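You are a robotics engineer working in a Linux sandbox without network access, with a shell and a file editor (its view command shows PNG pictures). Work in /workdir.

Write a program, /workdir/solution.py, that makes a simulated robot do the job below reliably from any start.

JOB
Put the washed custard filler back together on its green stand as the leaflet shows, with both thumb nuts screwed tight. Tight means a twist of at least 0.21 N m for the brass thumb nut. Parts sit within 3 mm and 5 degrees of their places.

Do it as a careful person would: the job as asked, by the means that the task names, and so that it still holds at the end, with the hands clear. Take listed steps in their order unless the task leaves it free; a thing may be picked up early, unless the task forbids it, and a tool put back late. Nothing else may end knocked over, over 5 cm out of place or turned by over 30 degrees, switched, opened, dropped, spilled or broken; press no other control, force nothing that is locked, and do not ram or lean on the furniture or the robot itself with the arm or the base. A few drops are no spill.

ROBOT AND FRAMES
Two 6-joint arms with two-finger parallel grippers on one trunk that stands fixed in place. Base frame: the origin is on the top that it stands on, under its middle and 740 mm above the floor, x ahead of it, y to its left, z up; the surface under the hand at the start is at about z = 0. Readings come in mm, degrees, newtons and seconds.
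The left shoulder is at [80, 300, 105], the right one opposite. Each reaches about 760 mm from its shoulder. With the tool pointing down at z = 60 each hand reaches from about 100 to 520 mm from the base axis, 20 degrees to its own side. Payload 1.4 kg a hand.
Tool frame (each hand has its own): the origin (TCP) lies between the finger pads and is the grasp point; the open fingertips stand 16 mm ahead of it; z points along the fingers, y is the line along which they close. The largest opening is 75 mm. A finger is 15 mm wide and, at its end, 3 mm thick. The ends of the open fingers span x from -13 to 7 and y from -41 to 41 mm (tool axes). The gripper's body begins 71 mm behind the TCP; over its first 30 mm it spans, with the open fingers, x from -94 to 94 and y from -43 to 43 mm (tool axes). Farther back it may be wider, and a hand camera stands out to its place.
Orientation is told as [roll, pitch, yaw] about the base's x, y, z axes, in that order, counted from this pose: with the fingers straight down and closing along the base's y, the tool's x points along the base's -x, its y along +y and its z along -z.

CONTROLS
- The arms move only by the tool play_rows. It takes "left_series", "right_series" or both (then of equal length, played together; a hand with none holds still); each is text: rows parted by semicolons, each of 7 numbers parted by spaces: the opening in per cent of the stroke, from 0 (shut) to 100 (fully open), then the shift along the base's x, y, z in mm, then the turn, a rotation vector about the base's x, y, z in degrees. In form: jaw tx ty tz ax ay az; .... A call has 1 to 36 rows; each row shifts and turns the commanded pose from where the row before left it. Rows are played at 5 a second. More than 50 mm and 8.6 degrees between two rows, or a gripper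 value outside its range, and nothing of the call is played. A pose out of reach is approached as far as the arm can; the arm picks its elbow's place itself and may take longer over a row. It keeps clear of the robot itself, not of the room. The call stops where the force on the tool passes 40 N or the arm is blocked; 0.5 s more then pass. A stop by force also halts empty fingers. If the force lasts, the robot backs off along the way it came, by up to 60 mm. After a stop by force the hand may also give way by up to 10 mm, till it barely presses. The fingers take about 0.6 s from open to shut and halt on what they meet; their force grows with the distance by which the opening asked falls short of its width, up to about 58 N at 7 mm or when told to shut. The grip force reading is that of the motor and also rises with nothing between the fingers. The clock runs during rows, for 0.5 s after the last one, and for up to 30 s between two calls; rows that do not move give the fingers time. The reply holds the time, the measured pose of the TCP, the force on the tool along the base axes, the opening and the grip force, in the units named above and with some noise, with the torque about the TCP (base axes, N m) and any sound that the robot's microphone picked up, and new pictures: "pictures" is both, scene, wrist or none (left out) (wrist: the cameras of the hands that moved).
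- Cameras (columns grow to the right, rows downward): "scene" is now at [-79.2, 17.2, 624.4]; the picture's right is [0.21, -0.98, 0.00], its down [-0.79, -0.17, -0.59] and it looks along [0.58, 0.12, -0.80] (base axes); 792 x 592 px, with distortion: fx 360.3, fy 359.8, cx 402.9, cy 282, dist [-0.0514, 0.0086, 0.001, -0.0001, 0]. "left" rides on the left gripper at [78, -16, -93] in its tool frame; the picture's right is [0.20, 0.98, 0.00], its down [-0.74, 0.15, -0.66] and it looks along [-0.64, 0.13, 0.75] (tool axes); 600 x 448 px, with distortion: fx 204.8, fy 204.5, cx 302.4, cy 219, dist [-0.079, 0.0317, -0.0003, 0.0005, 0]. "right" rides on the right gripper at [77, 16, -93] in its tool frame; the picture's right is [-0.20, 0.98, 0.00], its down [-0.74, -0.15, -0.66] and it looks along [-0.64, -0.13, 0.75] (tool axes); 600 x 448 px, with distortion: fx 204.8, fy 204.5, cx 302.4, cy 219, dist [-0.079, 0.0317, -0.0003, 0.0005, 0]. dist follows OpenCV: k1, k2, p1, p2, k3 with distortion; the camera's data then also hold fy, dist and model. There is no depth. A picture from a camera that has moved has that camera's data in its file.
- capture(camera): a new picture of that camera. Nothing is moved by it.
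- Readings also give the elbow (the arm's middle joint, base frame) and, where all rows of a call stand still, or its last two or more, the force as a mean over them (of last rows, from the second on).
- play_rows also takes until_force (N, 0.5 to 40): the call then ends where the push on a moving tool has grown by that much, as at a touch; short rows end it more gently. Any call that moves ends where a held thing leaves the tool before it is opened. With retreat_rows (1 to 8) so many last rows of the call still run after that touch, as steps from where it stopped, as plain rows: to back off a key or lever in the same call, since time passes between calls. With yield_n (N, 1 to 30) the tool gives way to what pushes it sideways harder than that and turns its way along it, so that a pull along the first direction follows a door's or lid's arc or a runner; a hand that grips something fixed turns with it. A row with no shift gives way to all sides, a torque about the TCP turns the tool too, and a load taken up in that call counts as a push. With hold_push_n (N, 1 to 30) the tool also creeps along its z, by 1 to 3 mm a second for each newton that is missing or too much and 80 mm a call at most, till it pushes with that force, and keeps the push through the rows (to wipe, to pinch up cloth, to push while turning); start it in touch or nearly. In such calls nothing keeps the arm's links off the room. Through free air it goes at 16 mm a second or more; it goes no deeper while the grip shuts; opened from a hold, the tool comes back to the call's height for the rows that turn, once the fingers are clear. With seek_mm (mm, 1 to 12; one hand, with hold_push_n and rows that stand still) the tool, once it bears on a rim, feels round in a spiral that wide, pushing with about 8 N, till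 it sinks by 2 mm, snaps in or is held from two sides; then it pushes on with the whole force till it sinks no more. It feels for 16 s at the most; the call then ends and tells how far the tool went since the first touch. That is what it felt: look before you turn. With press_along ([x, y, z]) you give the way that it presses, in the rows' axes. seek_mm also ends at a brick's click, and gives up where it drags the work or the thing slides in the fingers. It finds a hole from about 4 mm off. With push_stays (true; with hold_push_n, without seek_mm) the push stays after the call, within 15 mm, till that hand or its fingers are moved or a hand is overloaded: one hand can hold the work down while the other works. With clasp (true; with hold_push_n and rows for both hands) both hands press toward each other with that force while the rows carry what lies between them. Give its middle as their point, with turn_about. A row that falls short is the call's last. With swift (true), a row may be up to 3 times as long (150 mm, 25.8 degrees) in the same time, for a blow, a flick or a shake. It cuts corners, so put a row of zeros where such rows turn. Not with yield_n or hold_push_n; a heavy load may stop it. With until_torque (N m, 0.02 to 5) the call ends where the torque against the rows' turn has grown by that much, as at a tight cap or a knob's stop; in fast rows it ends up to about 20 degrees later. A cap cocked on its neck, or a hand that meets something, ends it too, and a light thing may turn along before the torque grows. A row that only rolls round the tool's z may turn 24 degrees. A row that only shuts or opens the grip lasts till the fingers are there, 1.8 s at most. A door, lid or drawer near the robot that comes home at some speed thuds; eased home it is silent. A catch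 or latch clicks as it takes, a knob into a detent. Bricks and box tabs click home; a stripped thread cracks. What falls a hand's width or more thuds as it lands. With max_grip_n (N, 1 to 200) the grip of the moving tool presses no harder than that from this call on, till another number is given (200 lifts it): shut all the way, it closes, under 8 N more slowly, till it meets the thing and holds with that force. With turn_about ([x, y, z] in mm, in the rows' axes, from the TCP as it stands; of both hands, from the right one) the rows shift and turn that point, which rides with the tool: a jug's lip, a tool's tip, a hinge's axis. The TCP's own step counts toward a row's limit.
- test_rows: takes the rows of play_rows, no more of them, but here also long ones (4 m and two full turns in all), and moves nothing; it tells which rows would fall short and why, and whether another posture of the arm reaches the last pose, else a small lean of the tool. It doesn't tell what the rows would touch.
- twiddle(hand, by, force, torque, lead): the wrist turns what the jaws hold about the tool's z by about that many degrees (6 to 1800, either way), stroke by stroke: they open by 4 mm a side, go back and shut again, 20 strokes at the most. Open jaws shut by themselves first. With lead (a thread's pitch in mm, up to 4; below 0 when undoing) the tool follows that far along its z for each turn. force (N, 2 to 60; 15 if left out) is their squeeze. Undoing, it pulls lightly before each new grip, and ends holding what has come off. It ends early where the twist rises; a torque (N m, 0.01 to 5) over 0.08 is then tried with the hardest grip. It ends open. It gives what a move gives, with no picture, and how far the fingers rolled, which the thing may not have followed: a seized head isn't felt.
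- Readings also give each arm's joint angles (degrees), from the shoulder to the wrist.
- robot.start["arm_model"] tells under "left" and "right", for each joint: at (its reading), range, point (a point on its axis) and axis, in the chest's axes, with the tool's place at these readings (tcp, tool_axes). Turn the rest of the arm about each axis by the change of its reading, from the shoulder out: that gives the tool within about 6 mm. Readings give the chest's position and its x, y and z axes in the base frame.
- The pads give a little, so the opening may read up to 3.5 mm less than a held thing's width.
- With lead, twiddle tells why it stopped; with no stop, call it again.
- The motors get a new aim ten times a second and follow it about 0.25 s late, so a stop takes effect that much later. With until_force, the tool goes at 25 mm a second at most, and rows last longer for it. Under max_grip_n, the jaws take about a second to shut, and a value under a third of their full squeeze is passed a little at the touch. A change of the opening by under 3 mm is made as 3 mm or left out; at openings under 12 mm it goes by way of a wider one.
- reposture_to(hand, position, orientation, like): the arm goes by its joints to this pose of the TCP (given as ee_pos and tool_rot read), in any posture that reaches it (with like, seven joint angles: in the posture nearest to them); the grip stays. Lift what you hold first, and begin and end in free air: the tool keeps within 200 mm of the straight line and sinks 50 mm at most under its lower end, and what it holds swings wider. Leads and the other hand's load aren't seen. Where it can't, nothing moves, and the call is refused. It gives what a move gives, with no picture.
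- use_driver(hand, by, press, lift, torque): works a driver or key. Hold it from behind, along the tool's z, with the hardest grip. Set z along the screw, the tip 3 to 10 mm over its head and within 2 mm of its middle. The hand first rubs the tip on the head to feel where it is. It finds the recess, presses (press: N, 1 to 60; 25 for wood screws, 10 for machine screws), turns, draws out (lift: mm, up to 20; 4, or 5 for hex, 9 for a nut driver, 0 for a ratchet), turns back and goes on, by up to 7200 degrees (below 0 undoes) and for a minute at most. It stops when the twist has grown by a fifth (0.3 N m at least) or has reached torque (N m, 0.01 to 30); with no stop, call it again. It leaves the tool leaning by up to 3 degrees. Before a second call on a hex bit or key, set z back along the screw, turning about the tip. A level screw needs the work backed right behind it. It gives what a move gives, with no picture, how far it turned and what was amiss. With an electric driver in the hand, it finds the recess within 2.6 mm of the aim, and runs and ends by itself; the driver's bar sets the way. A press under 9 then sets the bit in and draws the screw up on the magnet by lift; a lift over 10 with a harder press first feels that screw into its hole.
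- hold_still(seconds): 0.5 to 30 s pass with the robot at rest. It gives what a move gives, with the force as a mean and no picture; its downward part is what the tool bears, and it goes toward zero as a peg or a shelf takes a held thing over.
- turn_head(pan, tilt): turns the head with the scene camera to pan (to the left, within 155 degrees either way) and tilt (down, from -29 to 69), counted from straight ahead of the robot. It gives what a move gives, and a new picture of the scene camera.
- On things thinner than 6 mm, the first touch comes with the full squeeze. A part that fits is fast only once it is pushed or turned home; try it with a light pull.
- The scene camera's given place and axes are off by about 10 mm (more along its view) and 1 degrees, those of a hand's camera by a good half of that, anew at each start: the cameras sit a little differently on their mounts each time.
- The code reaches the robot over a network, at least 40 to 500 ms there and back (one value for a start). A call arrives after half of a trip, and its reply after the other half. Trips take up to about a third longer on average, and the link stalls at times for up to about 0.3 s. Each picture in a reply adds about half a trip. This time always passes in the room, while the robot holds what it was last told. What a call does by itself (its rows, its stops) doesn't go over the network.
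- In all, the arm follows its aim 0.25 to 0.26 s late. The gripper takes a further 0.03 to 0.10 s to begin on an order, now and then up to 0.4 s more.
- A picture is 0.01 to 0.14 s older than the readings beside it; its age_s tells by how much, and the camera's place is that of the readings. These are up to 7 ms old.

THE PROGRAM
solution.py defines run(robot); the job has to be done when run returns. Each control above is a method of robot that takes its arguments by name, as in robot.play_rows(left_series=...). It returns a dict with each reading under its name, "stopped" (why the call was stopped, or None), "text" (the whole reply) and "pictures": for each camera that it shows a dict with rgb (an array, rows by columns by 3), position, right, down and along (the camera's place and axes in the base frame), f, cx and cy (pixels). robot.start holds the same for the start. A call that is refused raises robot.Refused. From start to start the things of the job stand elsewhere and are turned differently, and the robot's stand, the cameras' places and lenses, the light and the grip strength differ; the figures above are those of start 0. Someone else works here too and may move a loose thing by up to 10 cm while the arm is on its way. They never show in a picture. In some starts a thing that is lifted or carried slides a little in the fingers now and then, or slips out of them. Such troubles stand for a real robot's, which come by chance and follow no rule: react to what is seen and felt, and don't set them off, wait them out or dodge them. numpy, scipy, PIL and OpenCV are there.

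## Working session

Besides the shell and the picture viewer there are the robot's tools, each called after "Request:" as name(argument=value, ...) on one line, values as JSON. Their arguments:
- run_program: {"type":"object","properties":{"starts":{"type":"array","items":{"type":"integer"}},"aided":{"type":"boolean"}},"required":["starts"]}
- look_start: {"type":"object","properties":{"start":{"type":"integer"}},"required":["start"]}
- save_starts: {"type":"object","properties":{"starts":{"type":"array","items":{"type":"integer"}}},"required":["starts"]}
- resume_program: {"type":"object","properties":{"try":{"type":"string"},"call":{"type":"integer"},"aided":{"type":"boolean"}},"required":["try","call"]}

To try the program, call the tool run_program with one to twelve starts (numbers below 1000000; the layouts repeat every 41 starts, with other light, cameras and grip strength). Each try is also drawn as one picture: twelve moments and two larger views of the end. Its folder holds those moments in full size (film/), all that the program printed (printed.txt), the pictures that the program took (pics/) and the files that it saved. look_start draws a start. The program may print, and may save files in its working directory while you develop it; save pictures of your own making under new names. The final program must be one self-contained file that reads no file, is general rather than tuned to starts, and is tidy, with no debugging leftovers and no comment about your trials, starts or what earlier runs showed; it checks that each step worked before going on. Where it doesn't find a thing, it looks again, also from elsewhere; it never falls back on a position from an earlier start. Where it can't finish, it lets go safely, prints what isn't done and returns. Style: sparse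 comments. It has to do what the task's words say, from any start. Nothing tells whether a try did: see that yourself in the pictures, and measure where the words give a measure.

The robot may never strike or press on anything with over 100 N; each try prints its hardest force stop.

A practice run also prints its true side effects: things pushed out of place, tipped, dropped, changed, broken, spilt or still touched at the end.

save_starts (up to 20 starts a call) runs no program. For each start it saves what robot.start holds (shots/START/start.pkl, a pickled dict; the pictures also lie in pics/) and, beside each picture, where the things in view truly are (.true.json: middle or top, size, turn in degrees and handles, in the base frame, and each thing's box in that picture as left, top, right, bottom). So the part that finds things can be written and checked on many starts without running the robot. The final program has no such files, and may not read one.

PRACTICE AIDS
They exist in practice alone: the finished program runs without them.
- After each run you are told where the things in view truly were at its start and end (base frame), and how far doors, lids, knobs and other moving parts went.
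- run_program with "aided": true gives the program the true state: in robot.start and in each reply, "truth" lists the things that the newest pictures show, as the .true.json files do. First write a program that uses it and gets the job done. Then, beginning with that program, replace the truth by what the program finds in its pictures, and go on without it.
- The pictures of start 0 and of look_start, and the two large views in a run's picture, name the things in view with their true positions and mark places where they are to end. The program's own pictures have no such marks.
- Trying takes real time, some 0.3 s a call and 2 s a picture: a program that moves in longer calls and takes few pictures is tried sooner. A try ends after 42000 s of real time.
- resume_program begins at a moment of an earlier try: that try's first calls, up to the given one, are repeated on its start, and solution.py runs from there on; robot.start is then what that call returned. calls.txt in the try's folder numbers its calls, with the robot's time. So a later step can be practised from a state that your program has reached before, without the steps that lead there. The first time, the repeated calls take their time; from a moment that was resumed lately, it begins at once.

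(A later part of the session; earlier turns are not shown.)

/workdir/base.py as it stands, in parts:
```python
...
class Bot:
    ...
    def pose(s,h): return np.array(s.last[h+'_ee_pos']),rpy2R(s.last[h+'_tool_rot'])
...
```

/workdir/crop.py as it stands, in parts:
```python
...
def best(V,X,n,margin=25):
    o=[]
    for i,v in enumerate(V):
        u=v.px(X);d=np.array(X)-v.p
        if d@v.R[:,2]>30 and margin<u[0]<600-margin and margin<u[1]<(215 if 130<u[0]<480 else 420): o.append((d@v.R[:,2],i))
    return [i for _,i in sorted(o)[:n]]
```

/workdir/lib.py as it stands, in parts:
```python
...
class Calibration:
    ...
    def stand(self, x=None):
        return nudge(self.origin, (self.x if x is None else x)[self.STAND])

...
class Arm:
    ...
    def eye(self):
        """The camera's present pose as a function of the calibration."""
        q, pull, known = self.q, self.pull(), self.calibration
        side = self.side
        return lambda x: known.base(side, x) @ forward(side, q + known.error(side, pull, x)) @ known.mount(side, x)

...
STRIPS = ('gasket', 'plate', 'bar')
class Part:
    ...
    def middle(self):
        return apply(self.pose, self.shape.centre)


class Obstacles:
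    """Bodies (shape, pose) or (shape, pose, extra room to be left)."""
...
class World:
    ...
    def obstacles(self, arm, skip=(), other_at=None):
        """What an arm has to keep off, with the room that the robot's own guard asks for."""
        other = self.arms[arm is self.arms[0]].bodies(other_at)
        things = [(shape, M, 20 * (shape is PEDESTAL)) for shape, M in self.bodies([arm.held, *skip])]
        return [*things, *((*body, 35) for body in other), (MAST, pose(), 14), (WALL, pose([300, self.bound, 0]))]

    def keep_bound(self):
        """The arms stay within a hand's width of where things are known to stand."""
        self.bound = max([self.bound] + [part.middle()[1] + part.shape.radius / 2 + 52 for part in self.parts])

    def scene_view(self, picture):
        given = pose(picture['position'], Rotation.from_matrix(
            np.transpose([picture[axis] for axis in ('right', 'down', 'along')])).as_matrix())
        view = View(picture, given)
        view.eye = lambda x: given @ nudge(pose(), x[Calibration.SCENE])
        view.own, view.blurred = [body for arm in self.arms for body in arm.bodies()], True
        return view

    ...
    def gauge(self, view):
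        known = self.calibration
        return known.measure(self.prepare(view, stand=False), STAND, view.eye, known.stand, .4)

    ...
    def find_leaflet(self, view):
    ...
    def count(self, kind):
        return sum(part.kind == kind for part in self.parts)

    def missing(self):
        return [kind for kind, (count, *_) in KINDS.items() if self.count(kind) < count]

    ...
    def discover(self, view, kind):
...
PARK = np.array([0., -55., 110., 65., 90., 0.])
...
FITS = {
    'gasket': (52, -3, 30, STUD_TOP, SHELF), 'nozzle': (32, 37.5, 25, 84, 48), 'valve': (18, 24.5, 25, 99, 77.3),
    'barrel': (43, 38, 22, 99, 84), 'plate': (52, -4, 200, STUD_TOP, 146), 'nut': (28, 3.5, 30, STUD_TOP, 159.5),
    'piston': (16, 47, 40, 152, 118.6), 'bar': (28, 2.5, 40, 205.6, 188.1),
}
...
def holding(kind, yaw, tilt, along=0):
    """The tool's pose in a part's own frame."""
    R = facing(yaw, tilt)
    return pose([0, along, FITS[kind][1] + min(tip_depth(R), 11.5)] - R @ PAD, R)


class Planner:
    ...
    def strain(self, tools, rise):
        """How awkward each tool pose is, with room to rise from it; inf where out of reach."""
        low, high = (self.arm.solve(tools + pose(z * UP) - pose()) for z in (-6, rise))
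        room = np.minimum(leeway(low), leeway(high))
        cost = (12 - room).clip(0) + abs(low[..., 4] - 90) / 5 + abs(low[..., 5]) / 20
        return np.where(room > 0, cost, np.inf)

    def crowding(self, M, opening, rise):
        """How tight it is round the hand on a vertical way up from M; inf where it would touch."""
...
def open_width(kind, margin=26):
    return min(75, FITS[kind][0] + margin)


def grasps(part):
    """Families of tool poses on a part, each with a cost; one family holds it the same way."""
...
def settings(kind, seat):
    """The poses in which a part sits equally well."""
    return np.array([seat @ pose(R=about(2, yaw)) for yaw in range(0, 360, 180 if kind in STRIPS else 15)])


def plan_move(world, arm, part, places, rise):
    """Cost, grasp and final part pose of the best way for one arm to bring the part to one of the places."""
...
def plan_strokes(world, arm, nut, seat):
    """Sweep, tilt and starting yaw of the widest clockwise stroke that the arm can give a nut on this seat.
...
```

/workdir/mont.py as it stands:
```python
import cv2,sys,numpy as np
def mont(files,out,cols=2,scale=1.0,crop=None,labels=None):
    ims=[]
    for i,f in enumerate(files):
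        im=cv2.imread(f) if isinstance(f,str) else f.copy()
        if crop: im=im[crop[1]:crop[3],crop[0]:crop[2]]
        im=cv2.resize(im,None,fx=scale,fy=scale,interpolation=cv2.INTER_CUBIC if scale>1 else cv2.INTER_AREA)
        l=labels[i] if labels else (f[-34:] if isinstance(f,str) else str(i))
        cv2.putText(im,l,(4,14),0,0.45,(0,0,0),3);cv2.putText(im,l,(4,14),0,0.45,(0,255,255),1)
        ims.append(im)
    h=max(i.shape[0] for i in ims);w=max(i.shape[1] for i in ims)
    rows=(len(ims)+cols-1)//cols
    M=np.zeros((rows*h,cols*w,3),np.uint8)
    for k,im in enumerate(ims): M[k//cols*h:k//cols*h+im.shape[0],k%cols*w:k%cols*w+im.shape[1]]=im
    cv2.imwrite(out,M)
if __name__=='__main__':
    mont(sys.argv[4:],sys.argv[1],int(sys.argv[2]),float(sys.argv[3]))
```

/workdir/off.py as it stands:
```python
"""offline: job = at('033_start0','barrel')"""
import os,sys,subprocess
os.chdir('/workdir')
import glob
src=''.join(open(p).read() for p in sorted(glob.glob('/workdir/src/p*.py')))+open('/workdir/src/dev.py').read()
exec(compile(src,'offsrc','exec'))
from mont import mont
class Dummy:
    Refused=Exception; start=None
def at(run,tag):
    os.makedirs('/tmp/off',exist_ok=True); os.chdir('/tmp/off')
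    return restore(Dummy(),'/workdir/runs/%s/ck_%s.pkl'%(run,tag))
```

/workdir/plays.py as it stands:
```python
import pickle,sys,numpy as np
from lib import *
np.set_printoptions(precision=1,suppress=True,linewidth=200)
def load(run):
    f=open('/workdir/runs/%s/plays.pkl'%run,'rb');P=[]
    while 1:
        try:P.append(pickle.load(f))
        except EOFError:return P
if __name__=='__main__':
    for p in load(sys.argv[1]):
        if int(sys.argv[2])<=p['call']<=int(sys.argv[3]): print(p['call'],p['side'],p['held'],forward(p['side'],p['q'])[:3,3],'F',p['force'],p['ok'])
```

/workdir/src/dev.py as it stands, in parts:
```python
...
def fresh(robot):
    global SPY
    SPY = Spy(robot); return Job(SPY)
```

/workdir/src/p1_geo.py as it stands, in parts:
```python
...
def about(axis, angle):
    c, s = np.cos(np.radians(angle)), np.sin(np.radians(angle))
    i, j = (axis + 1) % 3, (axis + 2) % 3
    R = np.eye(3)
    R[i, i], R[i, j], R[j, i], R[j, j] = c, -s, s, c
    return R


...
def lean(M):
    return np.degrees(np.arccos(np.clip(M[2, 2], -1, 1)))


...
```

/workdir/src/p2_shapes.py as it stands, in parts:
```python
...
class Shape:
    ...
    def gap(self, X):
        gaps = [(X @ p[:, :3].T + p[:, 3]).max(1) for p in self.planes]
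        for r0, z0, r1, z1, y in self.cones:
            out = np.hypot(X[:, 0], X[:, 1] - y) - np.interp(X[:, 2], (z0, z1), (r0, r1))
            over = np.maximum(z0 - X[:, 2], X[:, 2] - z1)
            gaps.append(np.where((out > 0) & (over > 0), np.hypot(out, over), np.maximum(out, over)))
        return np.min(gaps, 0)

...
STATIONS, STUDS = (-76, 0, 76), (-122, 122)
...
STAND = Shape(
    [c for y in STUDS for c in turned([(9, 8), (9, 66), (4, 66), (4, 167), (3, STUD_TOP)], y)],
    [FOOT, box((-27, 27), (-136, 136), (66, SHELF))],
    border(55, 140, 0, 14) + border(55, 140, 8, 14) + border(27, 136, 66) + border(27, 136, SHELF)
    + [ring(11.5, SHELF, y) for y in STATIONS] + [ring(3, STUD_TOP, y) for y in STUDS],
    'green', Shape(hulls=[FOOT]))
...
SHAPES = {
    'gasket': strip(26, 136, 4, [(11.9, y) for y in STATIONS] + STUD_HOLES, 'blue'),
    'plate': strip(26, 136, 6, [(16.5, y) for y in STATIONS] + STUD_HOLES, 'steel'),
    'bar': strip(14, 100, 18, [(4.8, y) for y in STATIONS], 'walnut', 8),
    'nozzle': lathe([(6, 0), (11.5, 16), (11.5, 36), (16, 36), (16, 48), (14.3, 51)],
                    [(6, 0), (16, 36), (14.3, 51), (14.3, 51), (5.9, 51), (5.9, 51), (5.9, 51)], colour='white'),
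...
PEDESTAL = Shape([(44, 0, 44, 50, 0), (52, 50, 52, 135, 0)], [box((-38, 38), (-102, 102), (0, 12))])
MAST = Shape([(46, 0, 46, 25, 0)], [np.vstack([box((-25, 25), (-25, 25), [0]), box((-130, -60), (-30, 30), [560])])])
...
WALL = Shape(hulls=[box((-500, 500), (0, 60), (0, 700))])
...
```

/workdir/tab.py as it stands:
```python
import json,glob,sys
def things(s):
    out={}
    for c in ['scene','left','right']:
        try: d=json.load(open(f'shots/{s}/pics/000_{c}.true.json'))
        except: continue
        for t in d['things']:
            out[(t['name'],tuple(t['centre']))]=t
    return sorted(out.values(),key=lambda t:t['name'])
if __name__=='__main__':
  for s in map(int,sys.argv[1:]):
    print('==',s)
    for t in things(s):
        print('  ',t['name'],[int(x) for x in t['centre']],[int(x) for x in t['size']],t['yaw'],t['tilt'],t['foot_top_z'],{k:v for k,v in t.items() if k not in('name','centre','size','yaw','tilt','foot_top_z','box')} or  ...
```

```bash
cd /workdir && cat > sim.py <<'E'
"""offline worlds from the saved starts"""
from off import *
from tab import things
import off
class R:
    Refused=Exception
def truth_pose(t):
    kind=t['name'].split()[-1];c=np.array(t['centre'],float);sh=SHAPES[kind]
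    if kind in STRIPS:
        Rm=about(2,t['yaw']+90)
        if t['tilt']>30: Rm=Rm@about(1,t['tilt'])
    else: Rm=about(2,t['yaw'])@about(1,t['tilt'])
    return kind,pose(c-Rm@sh.centre,Rm)
def world(s,cache={}):
    r=R();r.start=pickle.load(open('/workdir/shots/%d/start.pkl'%s,'rb'));os.makedirs('/tmp/off',exist_ok=True);os.chdir('/tmp/off')
    job=fresh(r);off.VERBOSE=False;w=job.world;T=things(s) if os.chdir('/workdir') is None else 0;os.chdir('/tmp/off')
    st=[t for t in T if 'stand' in t['name']][0]
    job.calibration.origin=pose([*st['centre'][:2],0],about(2,st['yaw']+90));w.has_stand=True
    job.calibration.P[66:72,66:72]=np.eye(6)*1e-4
    view=w.scene_view(r.start['pictures']['scene']);w.gauge(view)
    for t in T:
        if t['name'].split()[-1] in FITS: w.parts.append(Part(*truth_pose(t)))
    pl=[p for p in w.parts if p.kind=='plate'][0];d=np.round((pl.pose[:2,3]-[345,-260])/50)*50
    w.fixtures['rails']=SHAPES['rails'],pose([345+d[0],-260+d[1],0]);w.parts.append(Part('rack',pose([275+d[0],350+d[1],0])))
    f='/workdir/shots/%d/extra.pkl'%s
    if not os.path.exists(f):
        w.find_leaflet(view);n=len(w.parts)
        for k in w.missing(): w.discover(view,k)
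        pickle.dump((w.fixtures.get('leaflet',(0,None))[1],[(p.kind,p.pose) for p in w.parts[n:]]),open(f,'wb'));w.parts=w.parts[:n]
    L,more=pickle.load(open(f,'rb'))
    if L is not None: w.fixtures['leaflet']=SHAPES['leaflet'],L
    w.parts+=[Part(*m) for m in more];w.keep_bound()
    for a in job.arms: a.q=PARK.copy();a.aim=PARK.copy()
    job.view=view
    return job
E
cat > t3.py <<'E'
from sim import *
for s in map(int,sys.argv[1:]):
    t0=time.time();job=world(s);w=job.world;out=[]
    steps=[('gasket',0)]+[(k,y) for k in('nozzle','valve','barrel') for y in STATIONS]+[('plate',0)]+[('nut',y) for y in STUDS]+[('piston',y) for y in STATIONS]+[('bar',0)]
    for kind,y in steps:
        entry,height=FITS[kind][3:];places=job.calibration.stand()@settings(kind,pose([0,y,height]));rise=entry-height+20
        o=[(plan_move(w,a,p,places,rise)[0],k,j) for k,a in enumerate(job.arms) for j,p in enumerate(w.parts) if p.kind==kind and p.seat is None]
        if o: c,k,j=min(o);p=w.parts[j];out.append('%s:%s%.0f'%(kind[:3],'LR'[k],c) if c<np.inf else kind.upper()+'!')
        else: p=Part(kind,pose());w.parts.append(p);out.append(kind[:3]+'?')
        p.seat=pose([0,y,height])
        if kind=='nut': out.append(str([int(plan_strokes(w,a,p,job.calibration.stand()@pose([0,y,152]))[0]) for a in job.arms]).replace(' ',''))
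    print(s,' '.join(out),'' if 'leaflet' in w.fixtures else 'noleaf',flush=True)
E
(python t3.py $(seq 0 2 40) > /tmp/a.txt 2>&1 & python t3.py $(seq 1 2 39) > /tmp/b.txt 2>&1; wait); sort -n /tmp/a.txt /tmp/b.txt | sed 's/gas:\|noz:\|val:\|pla:\|nut:\|pis:\|bar://g'
```

```text
0 L72 R24 L22 L21 L31 L24 L22 R22 L21 L24 R52 R28 [120,120] L27 [120,60] R35 L33 L38 R56 
1 R70 R19 NOZZLE! noz? L34 L30 L25 L31 L25 BARREL! R44 R26 [90,120] L27 [120,120] R34 R35 L36 R59 
2 GASKET! L38 L26 NOZZLE! L34 L24 L24 L27 L19 L29 PLATE! L40 [120,120] L32 [120,0] L35 L36 L39 R68 
3 R85 L37 L30 R44 L33 L27 L26 L34 L30 L29 R60 R28 [90,120] L28 [120,90] R36 L34 L36 R80 
4 R75 R21 R23 L39 R32 L39 L37 R45 L33 L30 R53 NUT! [0,120] NUT! [120,120] R33 R38 R39 R60 
5 R84 L46 L38 L45 R33 L33 L28 R24 L32 L26 R65 R28 [0,120] L31 [120,120] R33 R39 R43 R90 
6 L82 L31 L22 L47 L29 L21 L25 L25 L21 L27 PLATE! L28 [120,90] L28 [120,0] L34 L35 L37 BAR! 
7 L93 L37 L37 L57 L26 L19 L24 L25 L19 L59 PLATE! L27 [120,90] L27 [120,0] L40 L45 PISTON! BAR! 
8 R60 R32 L39 R65 R29 R39 L50 R20 L34 L43 R39 R39 [60,60] nut? [60,120] R39 R37 R44 R47 
9 R73 R28 R49 noz? L38 L32 L26 R19 R19 L22 R50 R27 [60,120] L31 [120,120] R34 R34 L34 R62 
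10 L85 L31 L21 L45 L28 L20 L24 L26 L30 L53 PLATE! NUT! [120,90] nut? [120,0] L36 L37 L57 BAR! 
11 R85 R25 L27 NOZZLE! L33 L28 L26 L34 L26 L28 R58 R32 [90,120] L31 [120,90] R36 R34 R43 R91 
12 L83 L30 L21 L42 L28 L20 L29 L24 L22 L34 PLATE! L29 [120,120] L30 [120,0] L33 L37 L38 BAR! 
13 R73 L18 L24 L27 L20 L23 L30 L18 L26 BARREL! R47 L29 [120,120] nut? [120,120] L32 R34 R32 R55 
14 GASKET! R32 L37 noz? L34 L24 L24 L27 L19 L50 PLATE! R28 [120,120] L34 [120,0] R35 L37 PISTON! R68 
15 GASKET! L48 L30 L62 L29 L26 L33 L35 L24 L46 PLATE! L34 [120,0] nut? [120,120] L34 L35 R42 R60 
16 GASKET! L31 L22 L30 L26 L20 L28 L28 L19 L40 PLATE! L31 [120,120] L30 [120,0] L36 L38 L39 BAR! 
17 R81 R23 R22 L73 R33 R39 L33 L49 L33 L29 R64 R27 [0,120] R33 [120,120] R35 R48 L45 R92 
18 GASKET! R32 L28 L28 L33 L24 L23 L27 L23 L27 PLATE! R28 [120,120] L27 [120,0] L34 L36 L42 R71 
19 R72 L22 L29 L37 L23 L29 L37 L20 L24 L34 R49 L31 [120,120] R40 [90,120] L34 L34 R38 BAR! 
20 R85 R27 L33 L53 L32 L25 L24 R25 L24 L25 R59 R28 [90,120] L54 [120,60] R36 R36 L41 R62 
21 R84 R28 L24 L26 L32 L24 L23 R23 L22 L24 R56 R30 [90,120] L28 [120,90] R35 L34 L38 BAR! 
22 L82 L32 L39 NOZZLE! L30 L21 L25 L25 L30 BARREL! PLATE! L31 [120,90] L37 [120,0] L34 L35 L40 BAR! 
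23 R81 R23 L39 R49 R32 R39 L37 R23 R21 L29 R67 NUT! [0,120] nut? [120,120] R38 R40 L40 BAR! 
24 R84 L45 R40 NOZZLE! L32 L27 L26 R23 L26 L29 R55 L45 [90,120] L28 [120,90] R35 R39 L40 R74 
25 L82 L30 L24 L48 L28 L20 L24 L24 L21 L27 PLATE! L28 [120,90] nut? [120,0] L33 L37 L38 BAR! 
26 R72 R19 L27 L27 L37 L32 L26 R19 R26 L22 R45 R29 [60,120] L28 [120,120] R34 L34 L43 R58 
27 L76 L30 L20 NOZZLE! L30 L21 val? L23 L24 L29 L60 L33 [120,120] L43 [120,0] L36 L36 pis? BAR! 
28 L75 L29 L22 L49 L28 L20 L25 L23 L18 L28 PLATE! L31 [120,90] L31 [120,0] L33 L37 L39 BAR! 
29 R91 R32 L34 L51 L36 L30 L29 L33 L29 L40 R64 R28 [90,120] nut? [120,60] R36 L36 R50 R81 
30 R86 R25 L25 L28 L36 L28 L24 L32 L30 L37 R61 R29 [90,120] L30 [120,90] R36 L35 L34 L56 
31 R74 R21 L24 L24 L34 L28 L24 R25 L23 L20 R50 R28 [90,120] L28 [120,120] R34 L34 L33 R58 
32 R82 L55 L45 R56 R33 R39 L38 R23 R20 L30 R64 R28 [0,120] L32 [120,120] R37 R38 L40 R85 
33 R85 R25 L25 NOZZLE! L32 L26 L25 L31 L26 L31 R57 R27 [90,120] L28 [120,90] R35 L40 PISTON! R93 
34 L83 L29 L21 L38 L27 L20 L24 L24 L31 L53 PLATE! L28 [120,90] L34 [120,0] L36 L36 L39 BAR! 
35 GASKET! L36 L27 L37 L34 L25 L25 L31 L24 L26 PLATE! L35 [120,120] L27 [120,0] L36 L39 L40 R127 
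36 GASKET! L33 L27 L29 L33 L24 L24 L30 L33 BARREL! PLATE! R32 [120,120] NUT! [120,0] L35 L33 L35 R95 
37 R84 L34 L24 L65 L33 L25 L24 L28 L27 L28 R56 R32 [90,120] L33 [120,60] R34 L35 R41 L64 
38 GASKET! L34 L26 R48 L34 L25 L23 L28 L27 L29 PLATE! L48 [120,120] nut? [120,0] L35 L39 L55 R78 
39 GASKET! L29 L21 L45 L26 L20 L25 L25 L19 L36 PLATE! nut? [120,90] nut? [120,0] L33 L33 L40 BAR! 
40 R91 L38 L32 L31 L38 L31 L30 L33 L32 L32 R65 R34 [90,120] L45 [120,60] R36 L37 R46 R77 
```

```bash
cd /workdir && cat > t4.py <<'E'
from sim import *
TT=(10,17,24,28,31,35,38,45)
for s in map(int,sys.argv[1:]):
    job=world(s);w=job.world
    steps=[('gasket',0)]+[(k,y) for k in('nozzle','valve','barrel') for y in STATIONS]+[('plate',0)]+[('nut',y) for y in STUDS]+[('piston',y) for y in STATIONS]+[('bar',0)]
    for kind,y in steps:
        entry,height=FITS[kind][3:];rise=entry-height+20
        P=[p for p in w.parts if p.kind==kind and p.seat is None]
        if not P: P=[Part(kind,pose())];w.parts+=P
        p=P[0]
        if kind in STRIPS:
            o=[]
            for a in job.arms:
                pl=Planner(w,a,(),PARK);pc=Planner(w,a,[p],PARK)
                def code(pl,M,op,rise):
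                    r=''
                    for t in TT:
                        T=np.array([M@holding(kind,yaw,t) for yaw in(-90,90)]);st=pl.strain(T,rise)
                        r+='.' if not np.isfinite(st).any() else 'Y' if any(np.isfinite(c) and np.isfinite(pl.crowding(m,op,rise)) for c,m in zip(st,T)) else 'c'
                    return r
                o.append(a.name[0]+' '+code(pl,p.pose,open_width(kind),45)+'>'+code(pc,job.calibration.stand()@pose([0,0,height]),open_width(kind,12),rise))
            print(s if kind=='gasket' else '',kind[0],'  '.join(o),end=' |')
        p.seat=pose([0,y,height if kind!='nut' else 152])
    print()
E
python t4.py 2 6 7 10 14 15 16 22 28 35 36 39 40; python - <<'E'
import pickle
d=pickle.load(open('/workdir/shots/0/start.pkl','rb'));m=d['arm_model']['left']
print(m.keys() if isinstance(m,dict) else m); print([j['range'] for j in m['joints']] if 'joints' in m else m)
E
```

```text
2 g l ....YYYc>..cccccc  r YYYYYYYc>.....ccc | p l .......c>..YYYYcc  r YYYYYYYc>.....Ycc | b l ........>.......Y  r .....YYY>.......Y |
6 g l YYYYYYYc>........  r YYYYYYYc>........ | p l ..YYYYYc>........  r YYYYYYYc>........ | b l YYYYYYYY>........  r ...YYYYc>........ |
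7 g l YYYYYYYc>........  r YYYYYYYc>........ | p l YYYYYYYc>........  r YYYYYYYc>........ | b l ........>........  r cccccccc>........ |
10 g l cccccccc>........  r cccccccc>........ | p l ..YYYYYc>........  r YYYYYYYc>........ | b l Yccccccc>........  r YYYYYYYY>........ |
14 g l ....YYYc>..cccccc  r YYYYYYYc>.....ccc | p l .......c>..YYYYcc  r YYYYYYYc>.....Ycc | b l ........>.......Y  r YYYYYYYY>.......Y |
15 g l ....YYYc>........  r YYYYYYYc>.......c | p l .......c>........  r YYYYYYYc>.......c | b l ........>........  r ..YYYYYY>........ |
16 g l YYYYYYYc>........  r YYYYYYYc>........ | p l ..YYYYYc>........  r YYYYYYYc>........ | b l YYYYYYYY>........  r YYYYYYYY>........ |
22 g l YYYYYYYc>........  r YYYYYYYc>........ | p l ..YYYYYc>........  r YYYYYYYc>........ | b l ........>........  r ........>........ |
28 g l YYYYYYYc>........  r YYYYYYYc>........ | p l YYYYYYYc>........  r YYYYYYYc>........ | b l .......c>........  r YYYYYYYY>........ |
35 g l ....YYYc>...ccccc  r YYYYYYYc>.......c | p l .......c>...YYYcc  r YYYYYYYc>.......c | b l ........>.......Y  r YYYYYYYY>........ |
36 g l ....YYYc>..cccccc  r YYYYYYYc>.......c | p l .......c>..YYYYcc  r YYYYYYYc>.......c | b l ........>.......Y  r .YYYYYYY>........ |
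39 g l YYYYYYYc>........  r YYYYYYYc>........ | p l YYYYYYcc>........  r YYYYYYYc>........ | b l .YYYYYYY>........  r .YYYYYYY>........ |
40 g l ........>....cccc  r YYYYYYY.>....cccc | p l ........>....YYcc  r YYYYYYYc>....YYcc | b l ........>.......Y  r YYYYYYYY>.......Y |
dict_keys(['at', 'range', 'point', 'axis', 'slides', 'tcp', 'tool_axes'])
{'at': [0.53, 25.09, 0.0, 78.04, 77.58, 89.28, 0.75], 'range': [[-148.0, 173.0], [-88.0, 118.0], [0.0, 0.0], [2.0, 175.0], [-88.0, 88.0], [2.0, 178.0], [-118.0, 118.0]], 'point': [[60.0, 300.0, -40.9], [80.0, 299.8, 0.0], [80.0, 299.8, 0.0], [191.9, 298.8, 239.1], [444.2, 296.4, 241.9], [482.7, 296.1, 167.4], [442.8, 296.0, 132.6]], 'axis': [[0.0, 0.0, -1.0], [0.0092, 1.0, 0.0], [0.0, 0.0, 0.0], [0.0092, 1.0, 0.0], [0.0092, 1.0, 0.0], [0.9999, -0.0092, -0.0124], [0.0125, 0.0125, 0.9998]], 'slides': [False, False, False, False, False, False, False], 'tcp': [397.2, 294.2, 2.2], 'tool_axes': [[-0.9999, -0.0038, 0.0125], [-0.004, 0.9999, -0.0124], [-0.0125, -0.0125, -0.9998]]}
```

```bash
cd /workdir && cat > t5.py <<'E'
from sim import *
for a in sys.argv[1:]:
    s,kind=a.split(':');job=world(int(s));w=job.world
    for p in w.parts:
        if p.kind!=kind: continue
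        res=[]
        for arm in job.arms:
            pl=Planner(w,arm,(),PARK);r=''
            for cost,tools in grasps(p):
                st=pl.strain(tools,45);r+='.' if not np.isfinite(st).any() else 'Y' if np.isfinite(pl.best(tools,open_width(kind),45)[0]) else 'c'
            res.append(r)
        near=sorted((round(Obstacles([b[:2]]).gap([(p.shape,p.pose)],200,False)),([k for k,v in {**SHAPES,'STAND':STAND,'PED':PEDESTAL,'WALL':WALL,'MAST':MAST}.items() if v is b[0]]+['arm'])[0]) for b in w.obstacles(job.arms[0],[p]))[:3]
        if sum(r.count('Y') for r in res)<6: print(a,p.middle().round(),round(lean(p.pose)),res,near)
E
python t5.py 1:nozzle 1:barrel 2:nozzle 4:nut 7:piston 10:nut 11:nozzle 13:barrel 14:piston 22:nozzle 22:barrel 23:nut 24:nozzle 27:nozzle 33:nozzle 33:piston 36:barrel 36:nut 8:nozzle; python mont.py /tmp/m.png 2 1 shots/{1,2,22,27}/pics/000_scene.png; python plays.py 036_start0 215 230
```

```text
1:nozzle [277. 525.  13.] 78 ['.............c', '..............'] [(42, 'WALL'), (155, 'rack'), (156, 'PED')]
1:barrel [143. 225.  31.] 0 ['cccccc.', '..ccccc'] [(24, 'PED'), (55, 'rack'), (75, 'valve')]
2:nozzle [151. 276.  26.] 0 ['ccccc..', '....ccc'] [(26, 'PED'), (64, 'nozzle'), (68, 'piston')]
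2:nozzle [153. 427.  26.] 0 ['YYYYYcc', '.......'] [(39, 'PED'), (85, 'barrel'), (101, 'rack')]
4:nut [ 161. -208.    8.] 0 ['.ccccYc', 'ccccccc'] [(49, 'PED'), (76, 'arm'), (81, 'nozzle')]
4:nut [138. 202.   8.] 0 ['ccccccc', '.cccccc'] [(26, 'PED'), (117, 'rack'), (137, 'valve')]
7:piston [168. 368.  44.] 0 ['YYccccc', '.......'] [(49, 'PED'), (61, 'rack'), (71, 'STAND')]
10:nut [ 45. 170.   8.] 0 ['ccccccc', 'ccccccc'] [(14, 'PED'), (17, 'bar'), (49, 'gasket')]
11:nozzle [150. 271.  26.] 0 ['ccccc..', '....ccc'] [(27, 'PED'), (28, 'barrel'), (86, 'nut')]
13:barrel [157. 259.  31.] 0 ['cccccc.', '...cccc'] [(32, 'PED'), (41, 'rack'), (62, 'valve')]
14:piston [170. 293.  44.] 0 ['cccccc.', '.....cc'] [(38, 'PED'), (79, 'rack'), (90, 'piston')]
14:piston [ 578. -223.   44.] 0 ['.......', '..YYYYY'] [(62, 'rails'), (68, 'bar'), (108, 'leaflet')]
22:nozzle [175. 315.  26.] 0 ['cccccc.', '.....cc'] [(48, 'PED'), (60, 'barrel'), (65, 'piston')]
22:nozzle [541. 568.  26.] 0 ['...YYYY', '.......'] [(78, 'piston'), (145, 'rack'), (148, 'barrel')]
22:barrel [139. 405.  31.] 0 ['ccccccc', '.......'] [(20, 'PED'), (60, 'nozzle'), (87, 'nozzle')]
22:barrel [357. 684.  31.] 0 ['.cYYYYY', '.......'] [(52, 'WALL'), (63, 'rack'), (100, 'valve')]
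24:nozzle [637. 302.  26.] 0 ['....YYY', '.......'] [(73, 'leaflet'), (161, 'nut'), (173, 'barrel')]
24:nozzle [149. 311.  26.] 0 ['ccccc..', '.....cc'] [(22, 'PED'), (105, 'rack'), (122, 'valve')]
27:nozzle [ 77. 434.  13.] 78 ['cc.....ccccccc', '..............'] [(17, 'PED'), (89, 'barrel'), (116, 'rack')]
33:nozzle [172. 328.  26.] 0 ['cccccc.', '.....cc'] [(48, 'PED'), (58, 'barrel'), (82, 'rack')]
33:piston [ 185. -261.   44.] 0 ['....ccc', 'YYYcccc'] [(58, 'PED'), (64, 'arm'), (64, 'rails')]
36:barrel [151. 297.  31.] 0 ['ccccc..', '....ccc'] [(18, 'PED'), (66, 'nozzle'), (97, 'rack')]
36:nut [ 75. 174.   8.] 0 ['ccccccc', 'ccccccc'] [(10, 'PED'), (50, 'nozzle'), (104, 'nut')]
215 -1 None [ 345.3 -264.8   33.3] F [-0.2  0.   1.2] True
216 -1 None [ 345.1 -264.3   34.2] F [-1.9 -1.1  0.5] True
217 -1 None [ 344.  -264.6   34. ] F [-0.3  0.3  1. ] True
218 -1 None [ 344.3 -264.7   33.9] F [-1.1 -0.1  0.4] True
219 -1 plate [ 345.9 -265.    77.2] F [ 0.  -0.3 -3.3] True
220 -1 plate [310.1  61.1 222.6] F [-1.9 -2.2 -3.9] True
221 -1 plate [310.4  60.3 197.5] F [3.7 1.8 0.5] True
222 -1 plate [309.1  58.1 198.3] F [3.6 2.3 0.5] True
223 -1 plate [308.8  59.1 200.3] F [3.2 3.  1.1] True
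224 -1 plate [307.9  58.6 200.6] F [3.  4.1 0.6] True
225 -1 plate [307.5  58.2 200.1] F [ 3.5  3.5 -0.1] True
226 -1 plate [308.3  58.2 199.4] F [3.5 3.4 1.6] True
227 -1 plate [308.5  58.3 199.5] F [2.9 3.  0.6] True
228 -1 plate [308.5  57.4 197.4] F [1.9 1.9 2.4] True
229 -1 plate [309.3  56.7 206.5] F [-3.1 -1.2 -4.3] True
230 -1 plate [308.5  58.9 200.4] F [3.5 2.6 0.9] True
```

View /tmp/m.png

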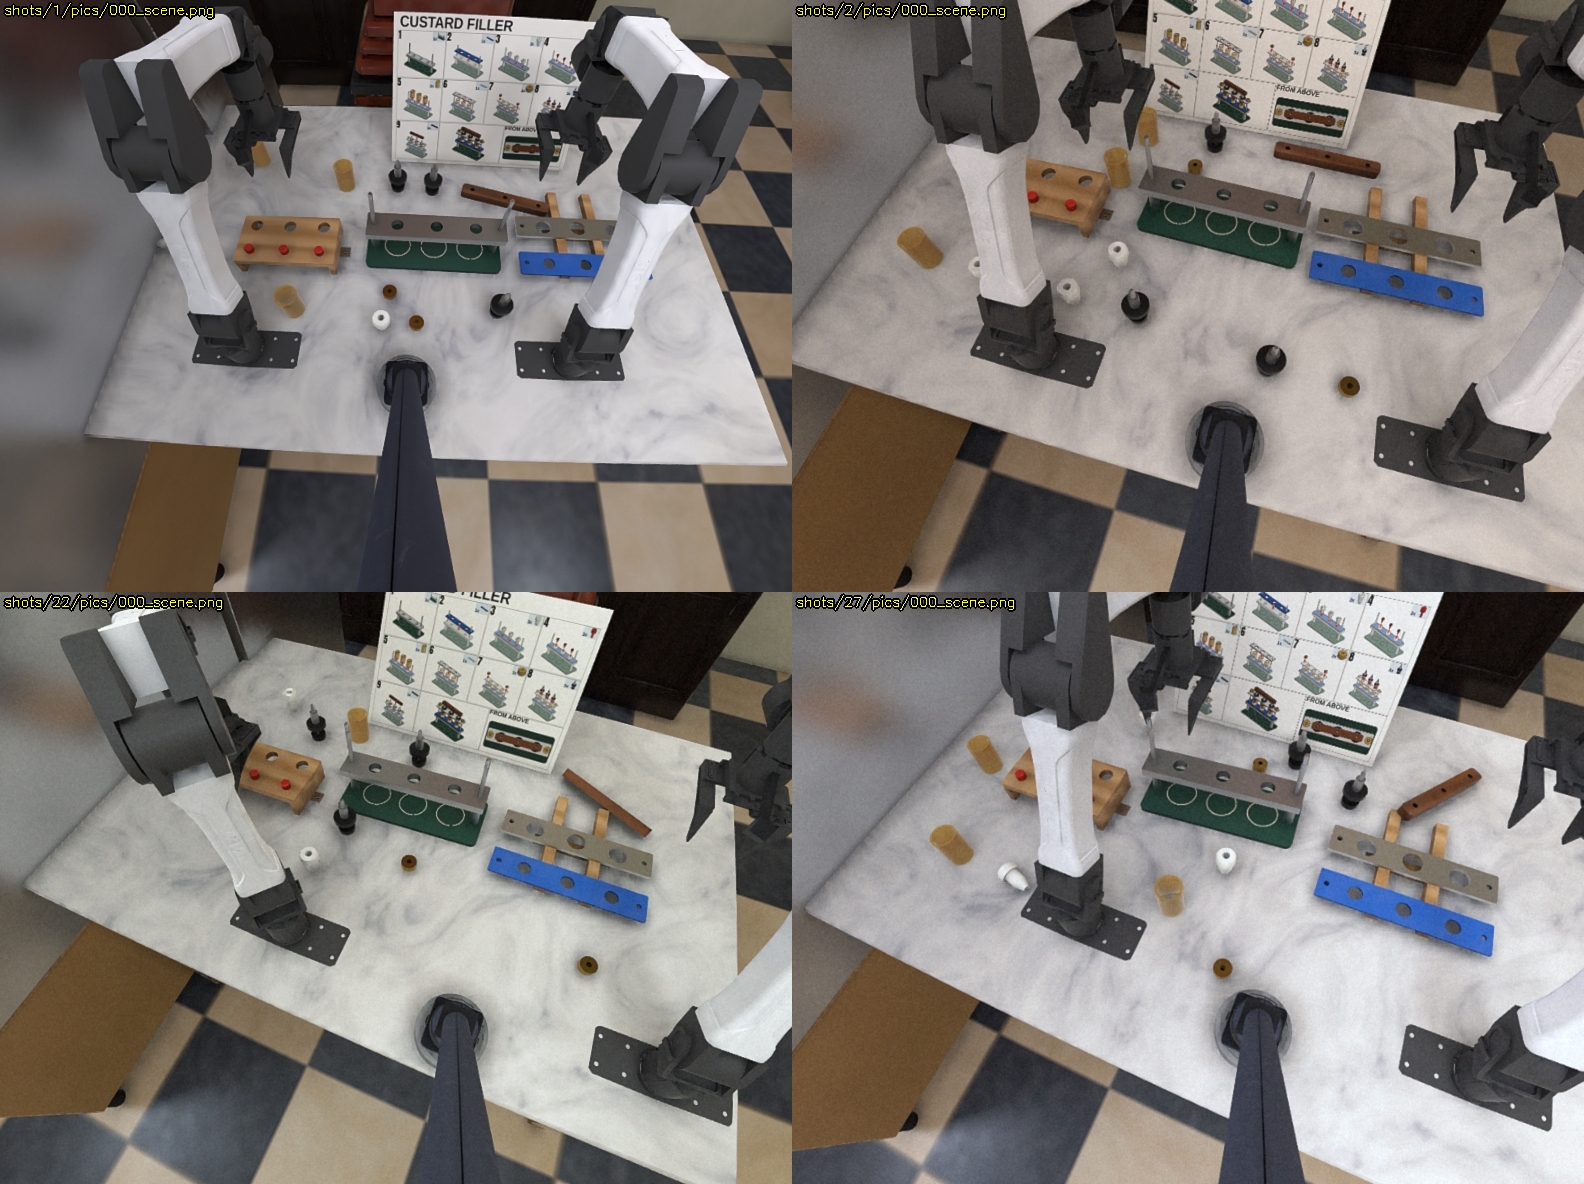

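```bash
cd /workdir && python - <<'E'
import json,cv2
from mont import mont
ims=[]
for s in (1,42,8,9,14):
  for c in ('scene','left','right'):
    try: d=json.load(open(f'shots/{s}/pics/000_{c}.true.json'))
    except: continue
    for t in d['things']:
        if 'nozzle' in t['name']: print(s,c,t['centre'],t['tilt'],t['box'])
    if c=='left' and s in (1,9,14) or c=='scene' and s in (8,9,14):
        im=cv2.imread(f'shots/{s}/pics/000_{c}.png')
        for t in d['things']:
            if 'nozzle' in t['name']: b=list(map(int,t['box']));cv2.rectangle(im,b[:2],b[2:],(255,0,255),1)
        ims.append(cv2.resize(im,(600,448)))
mont(ims,'/tmp/m.png',3,1)
E
```

```text
1 scene [113.0, 49.0, 26.0] 0 [372, 310, 390, 330]
1 scene [277.0, 525.0, 13.0] 78 [156, 238, 168, 249]Traceback (most recent call last):
  File "<stdin>", line 9, in <module>
KeyError: 'box'
```

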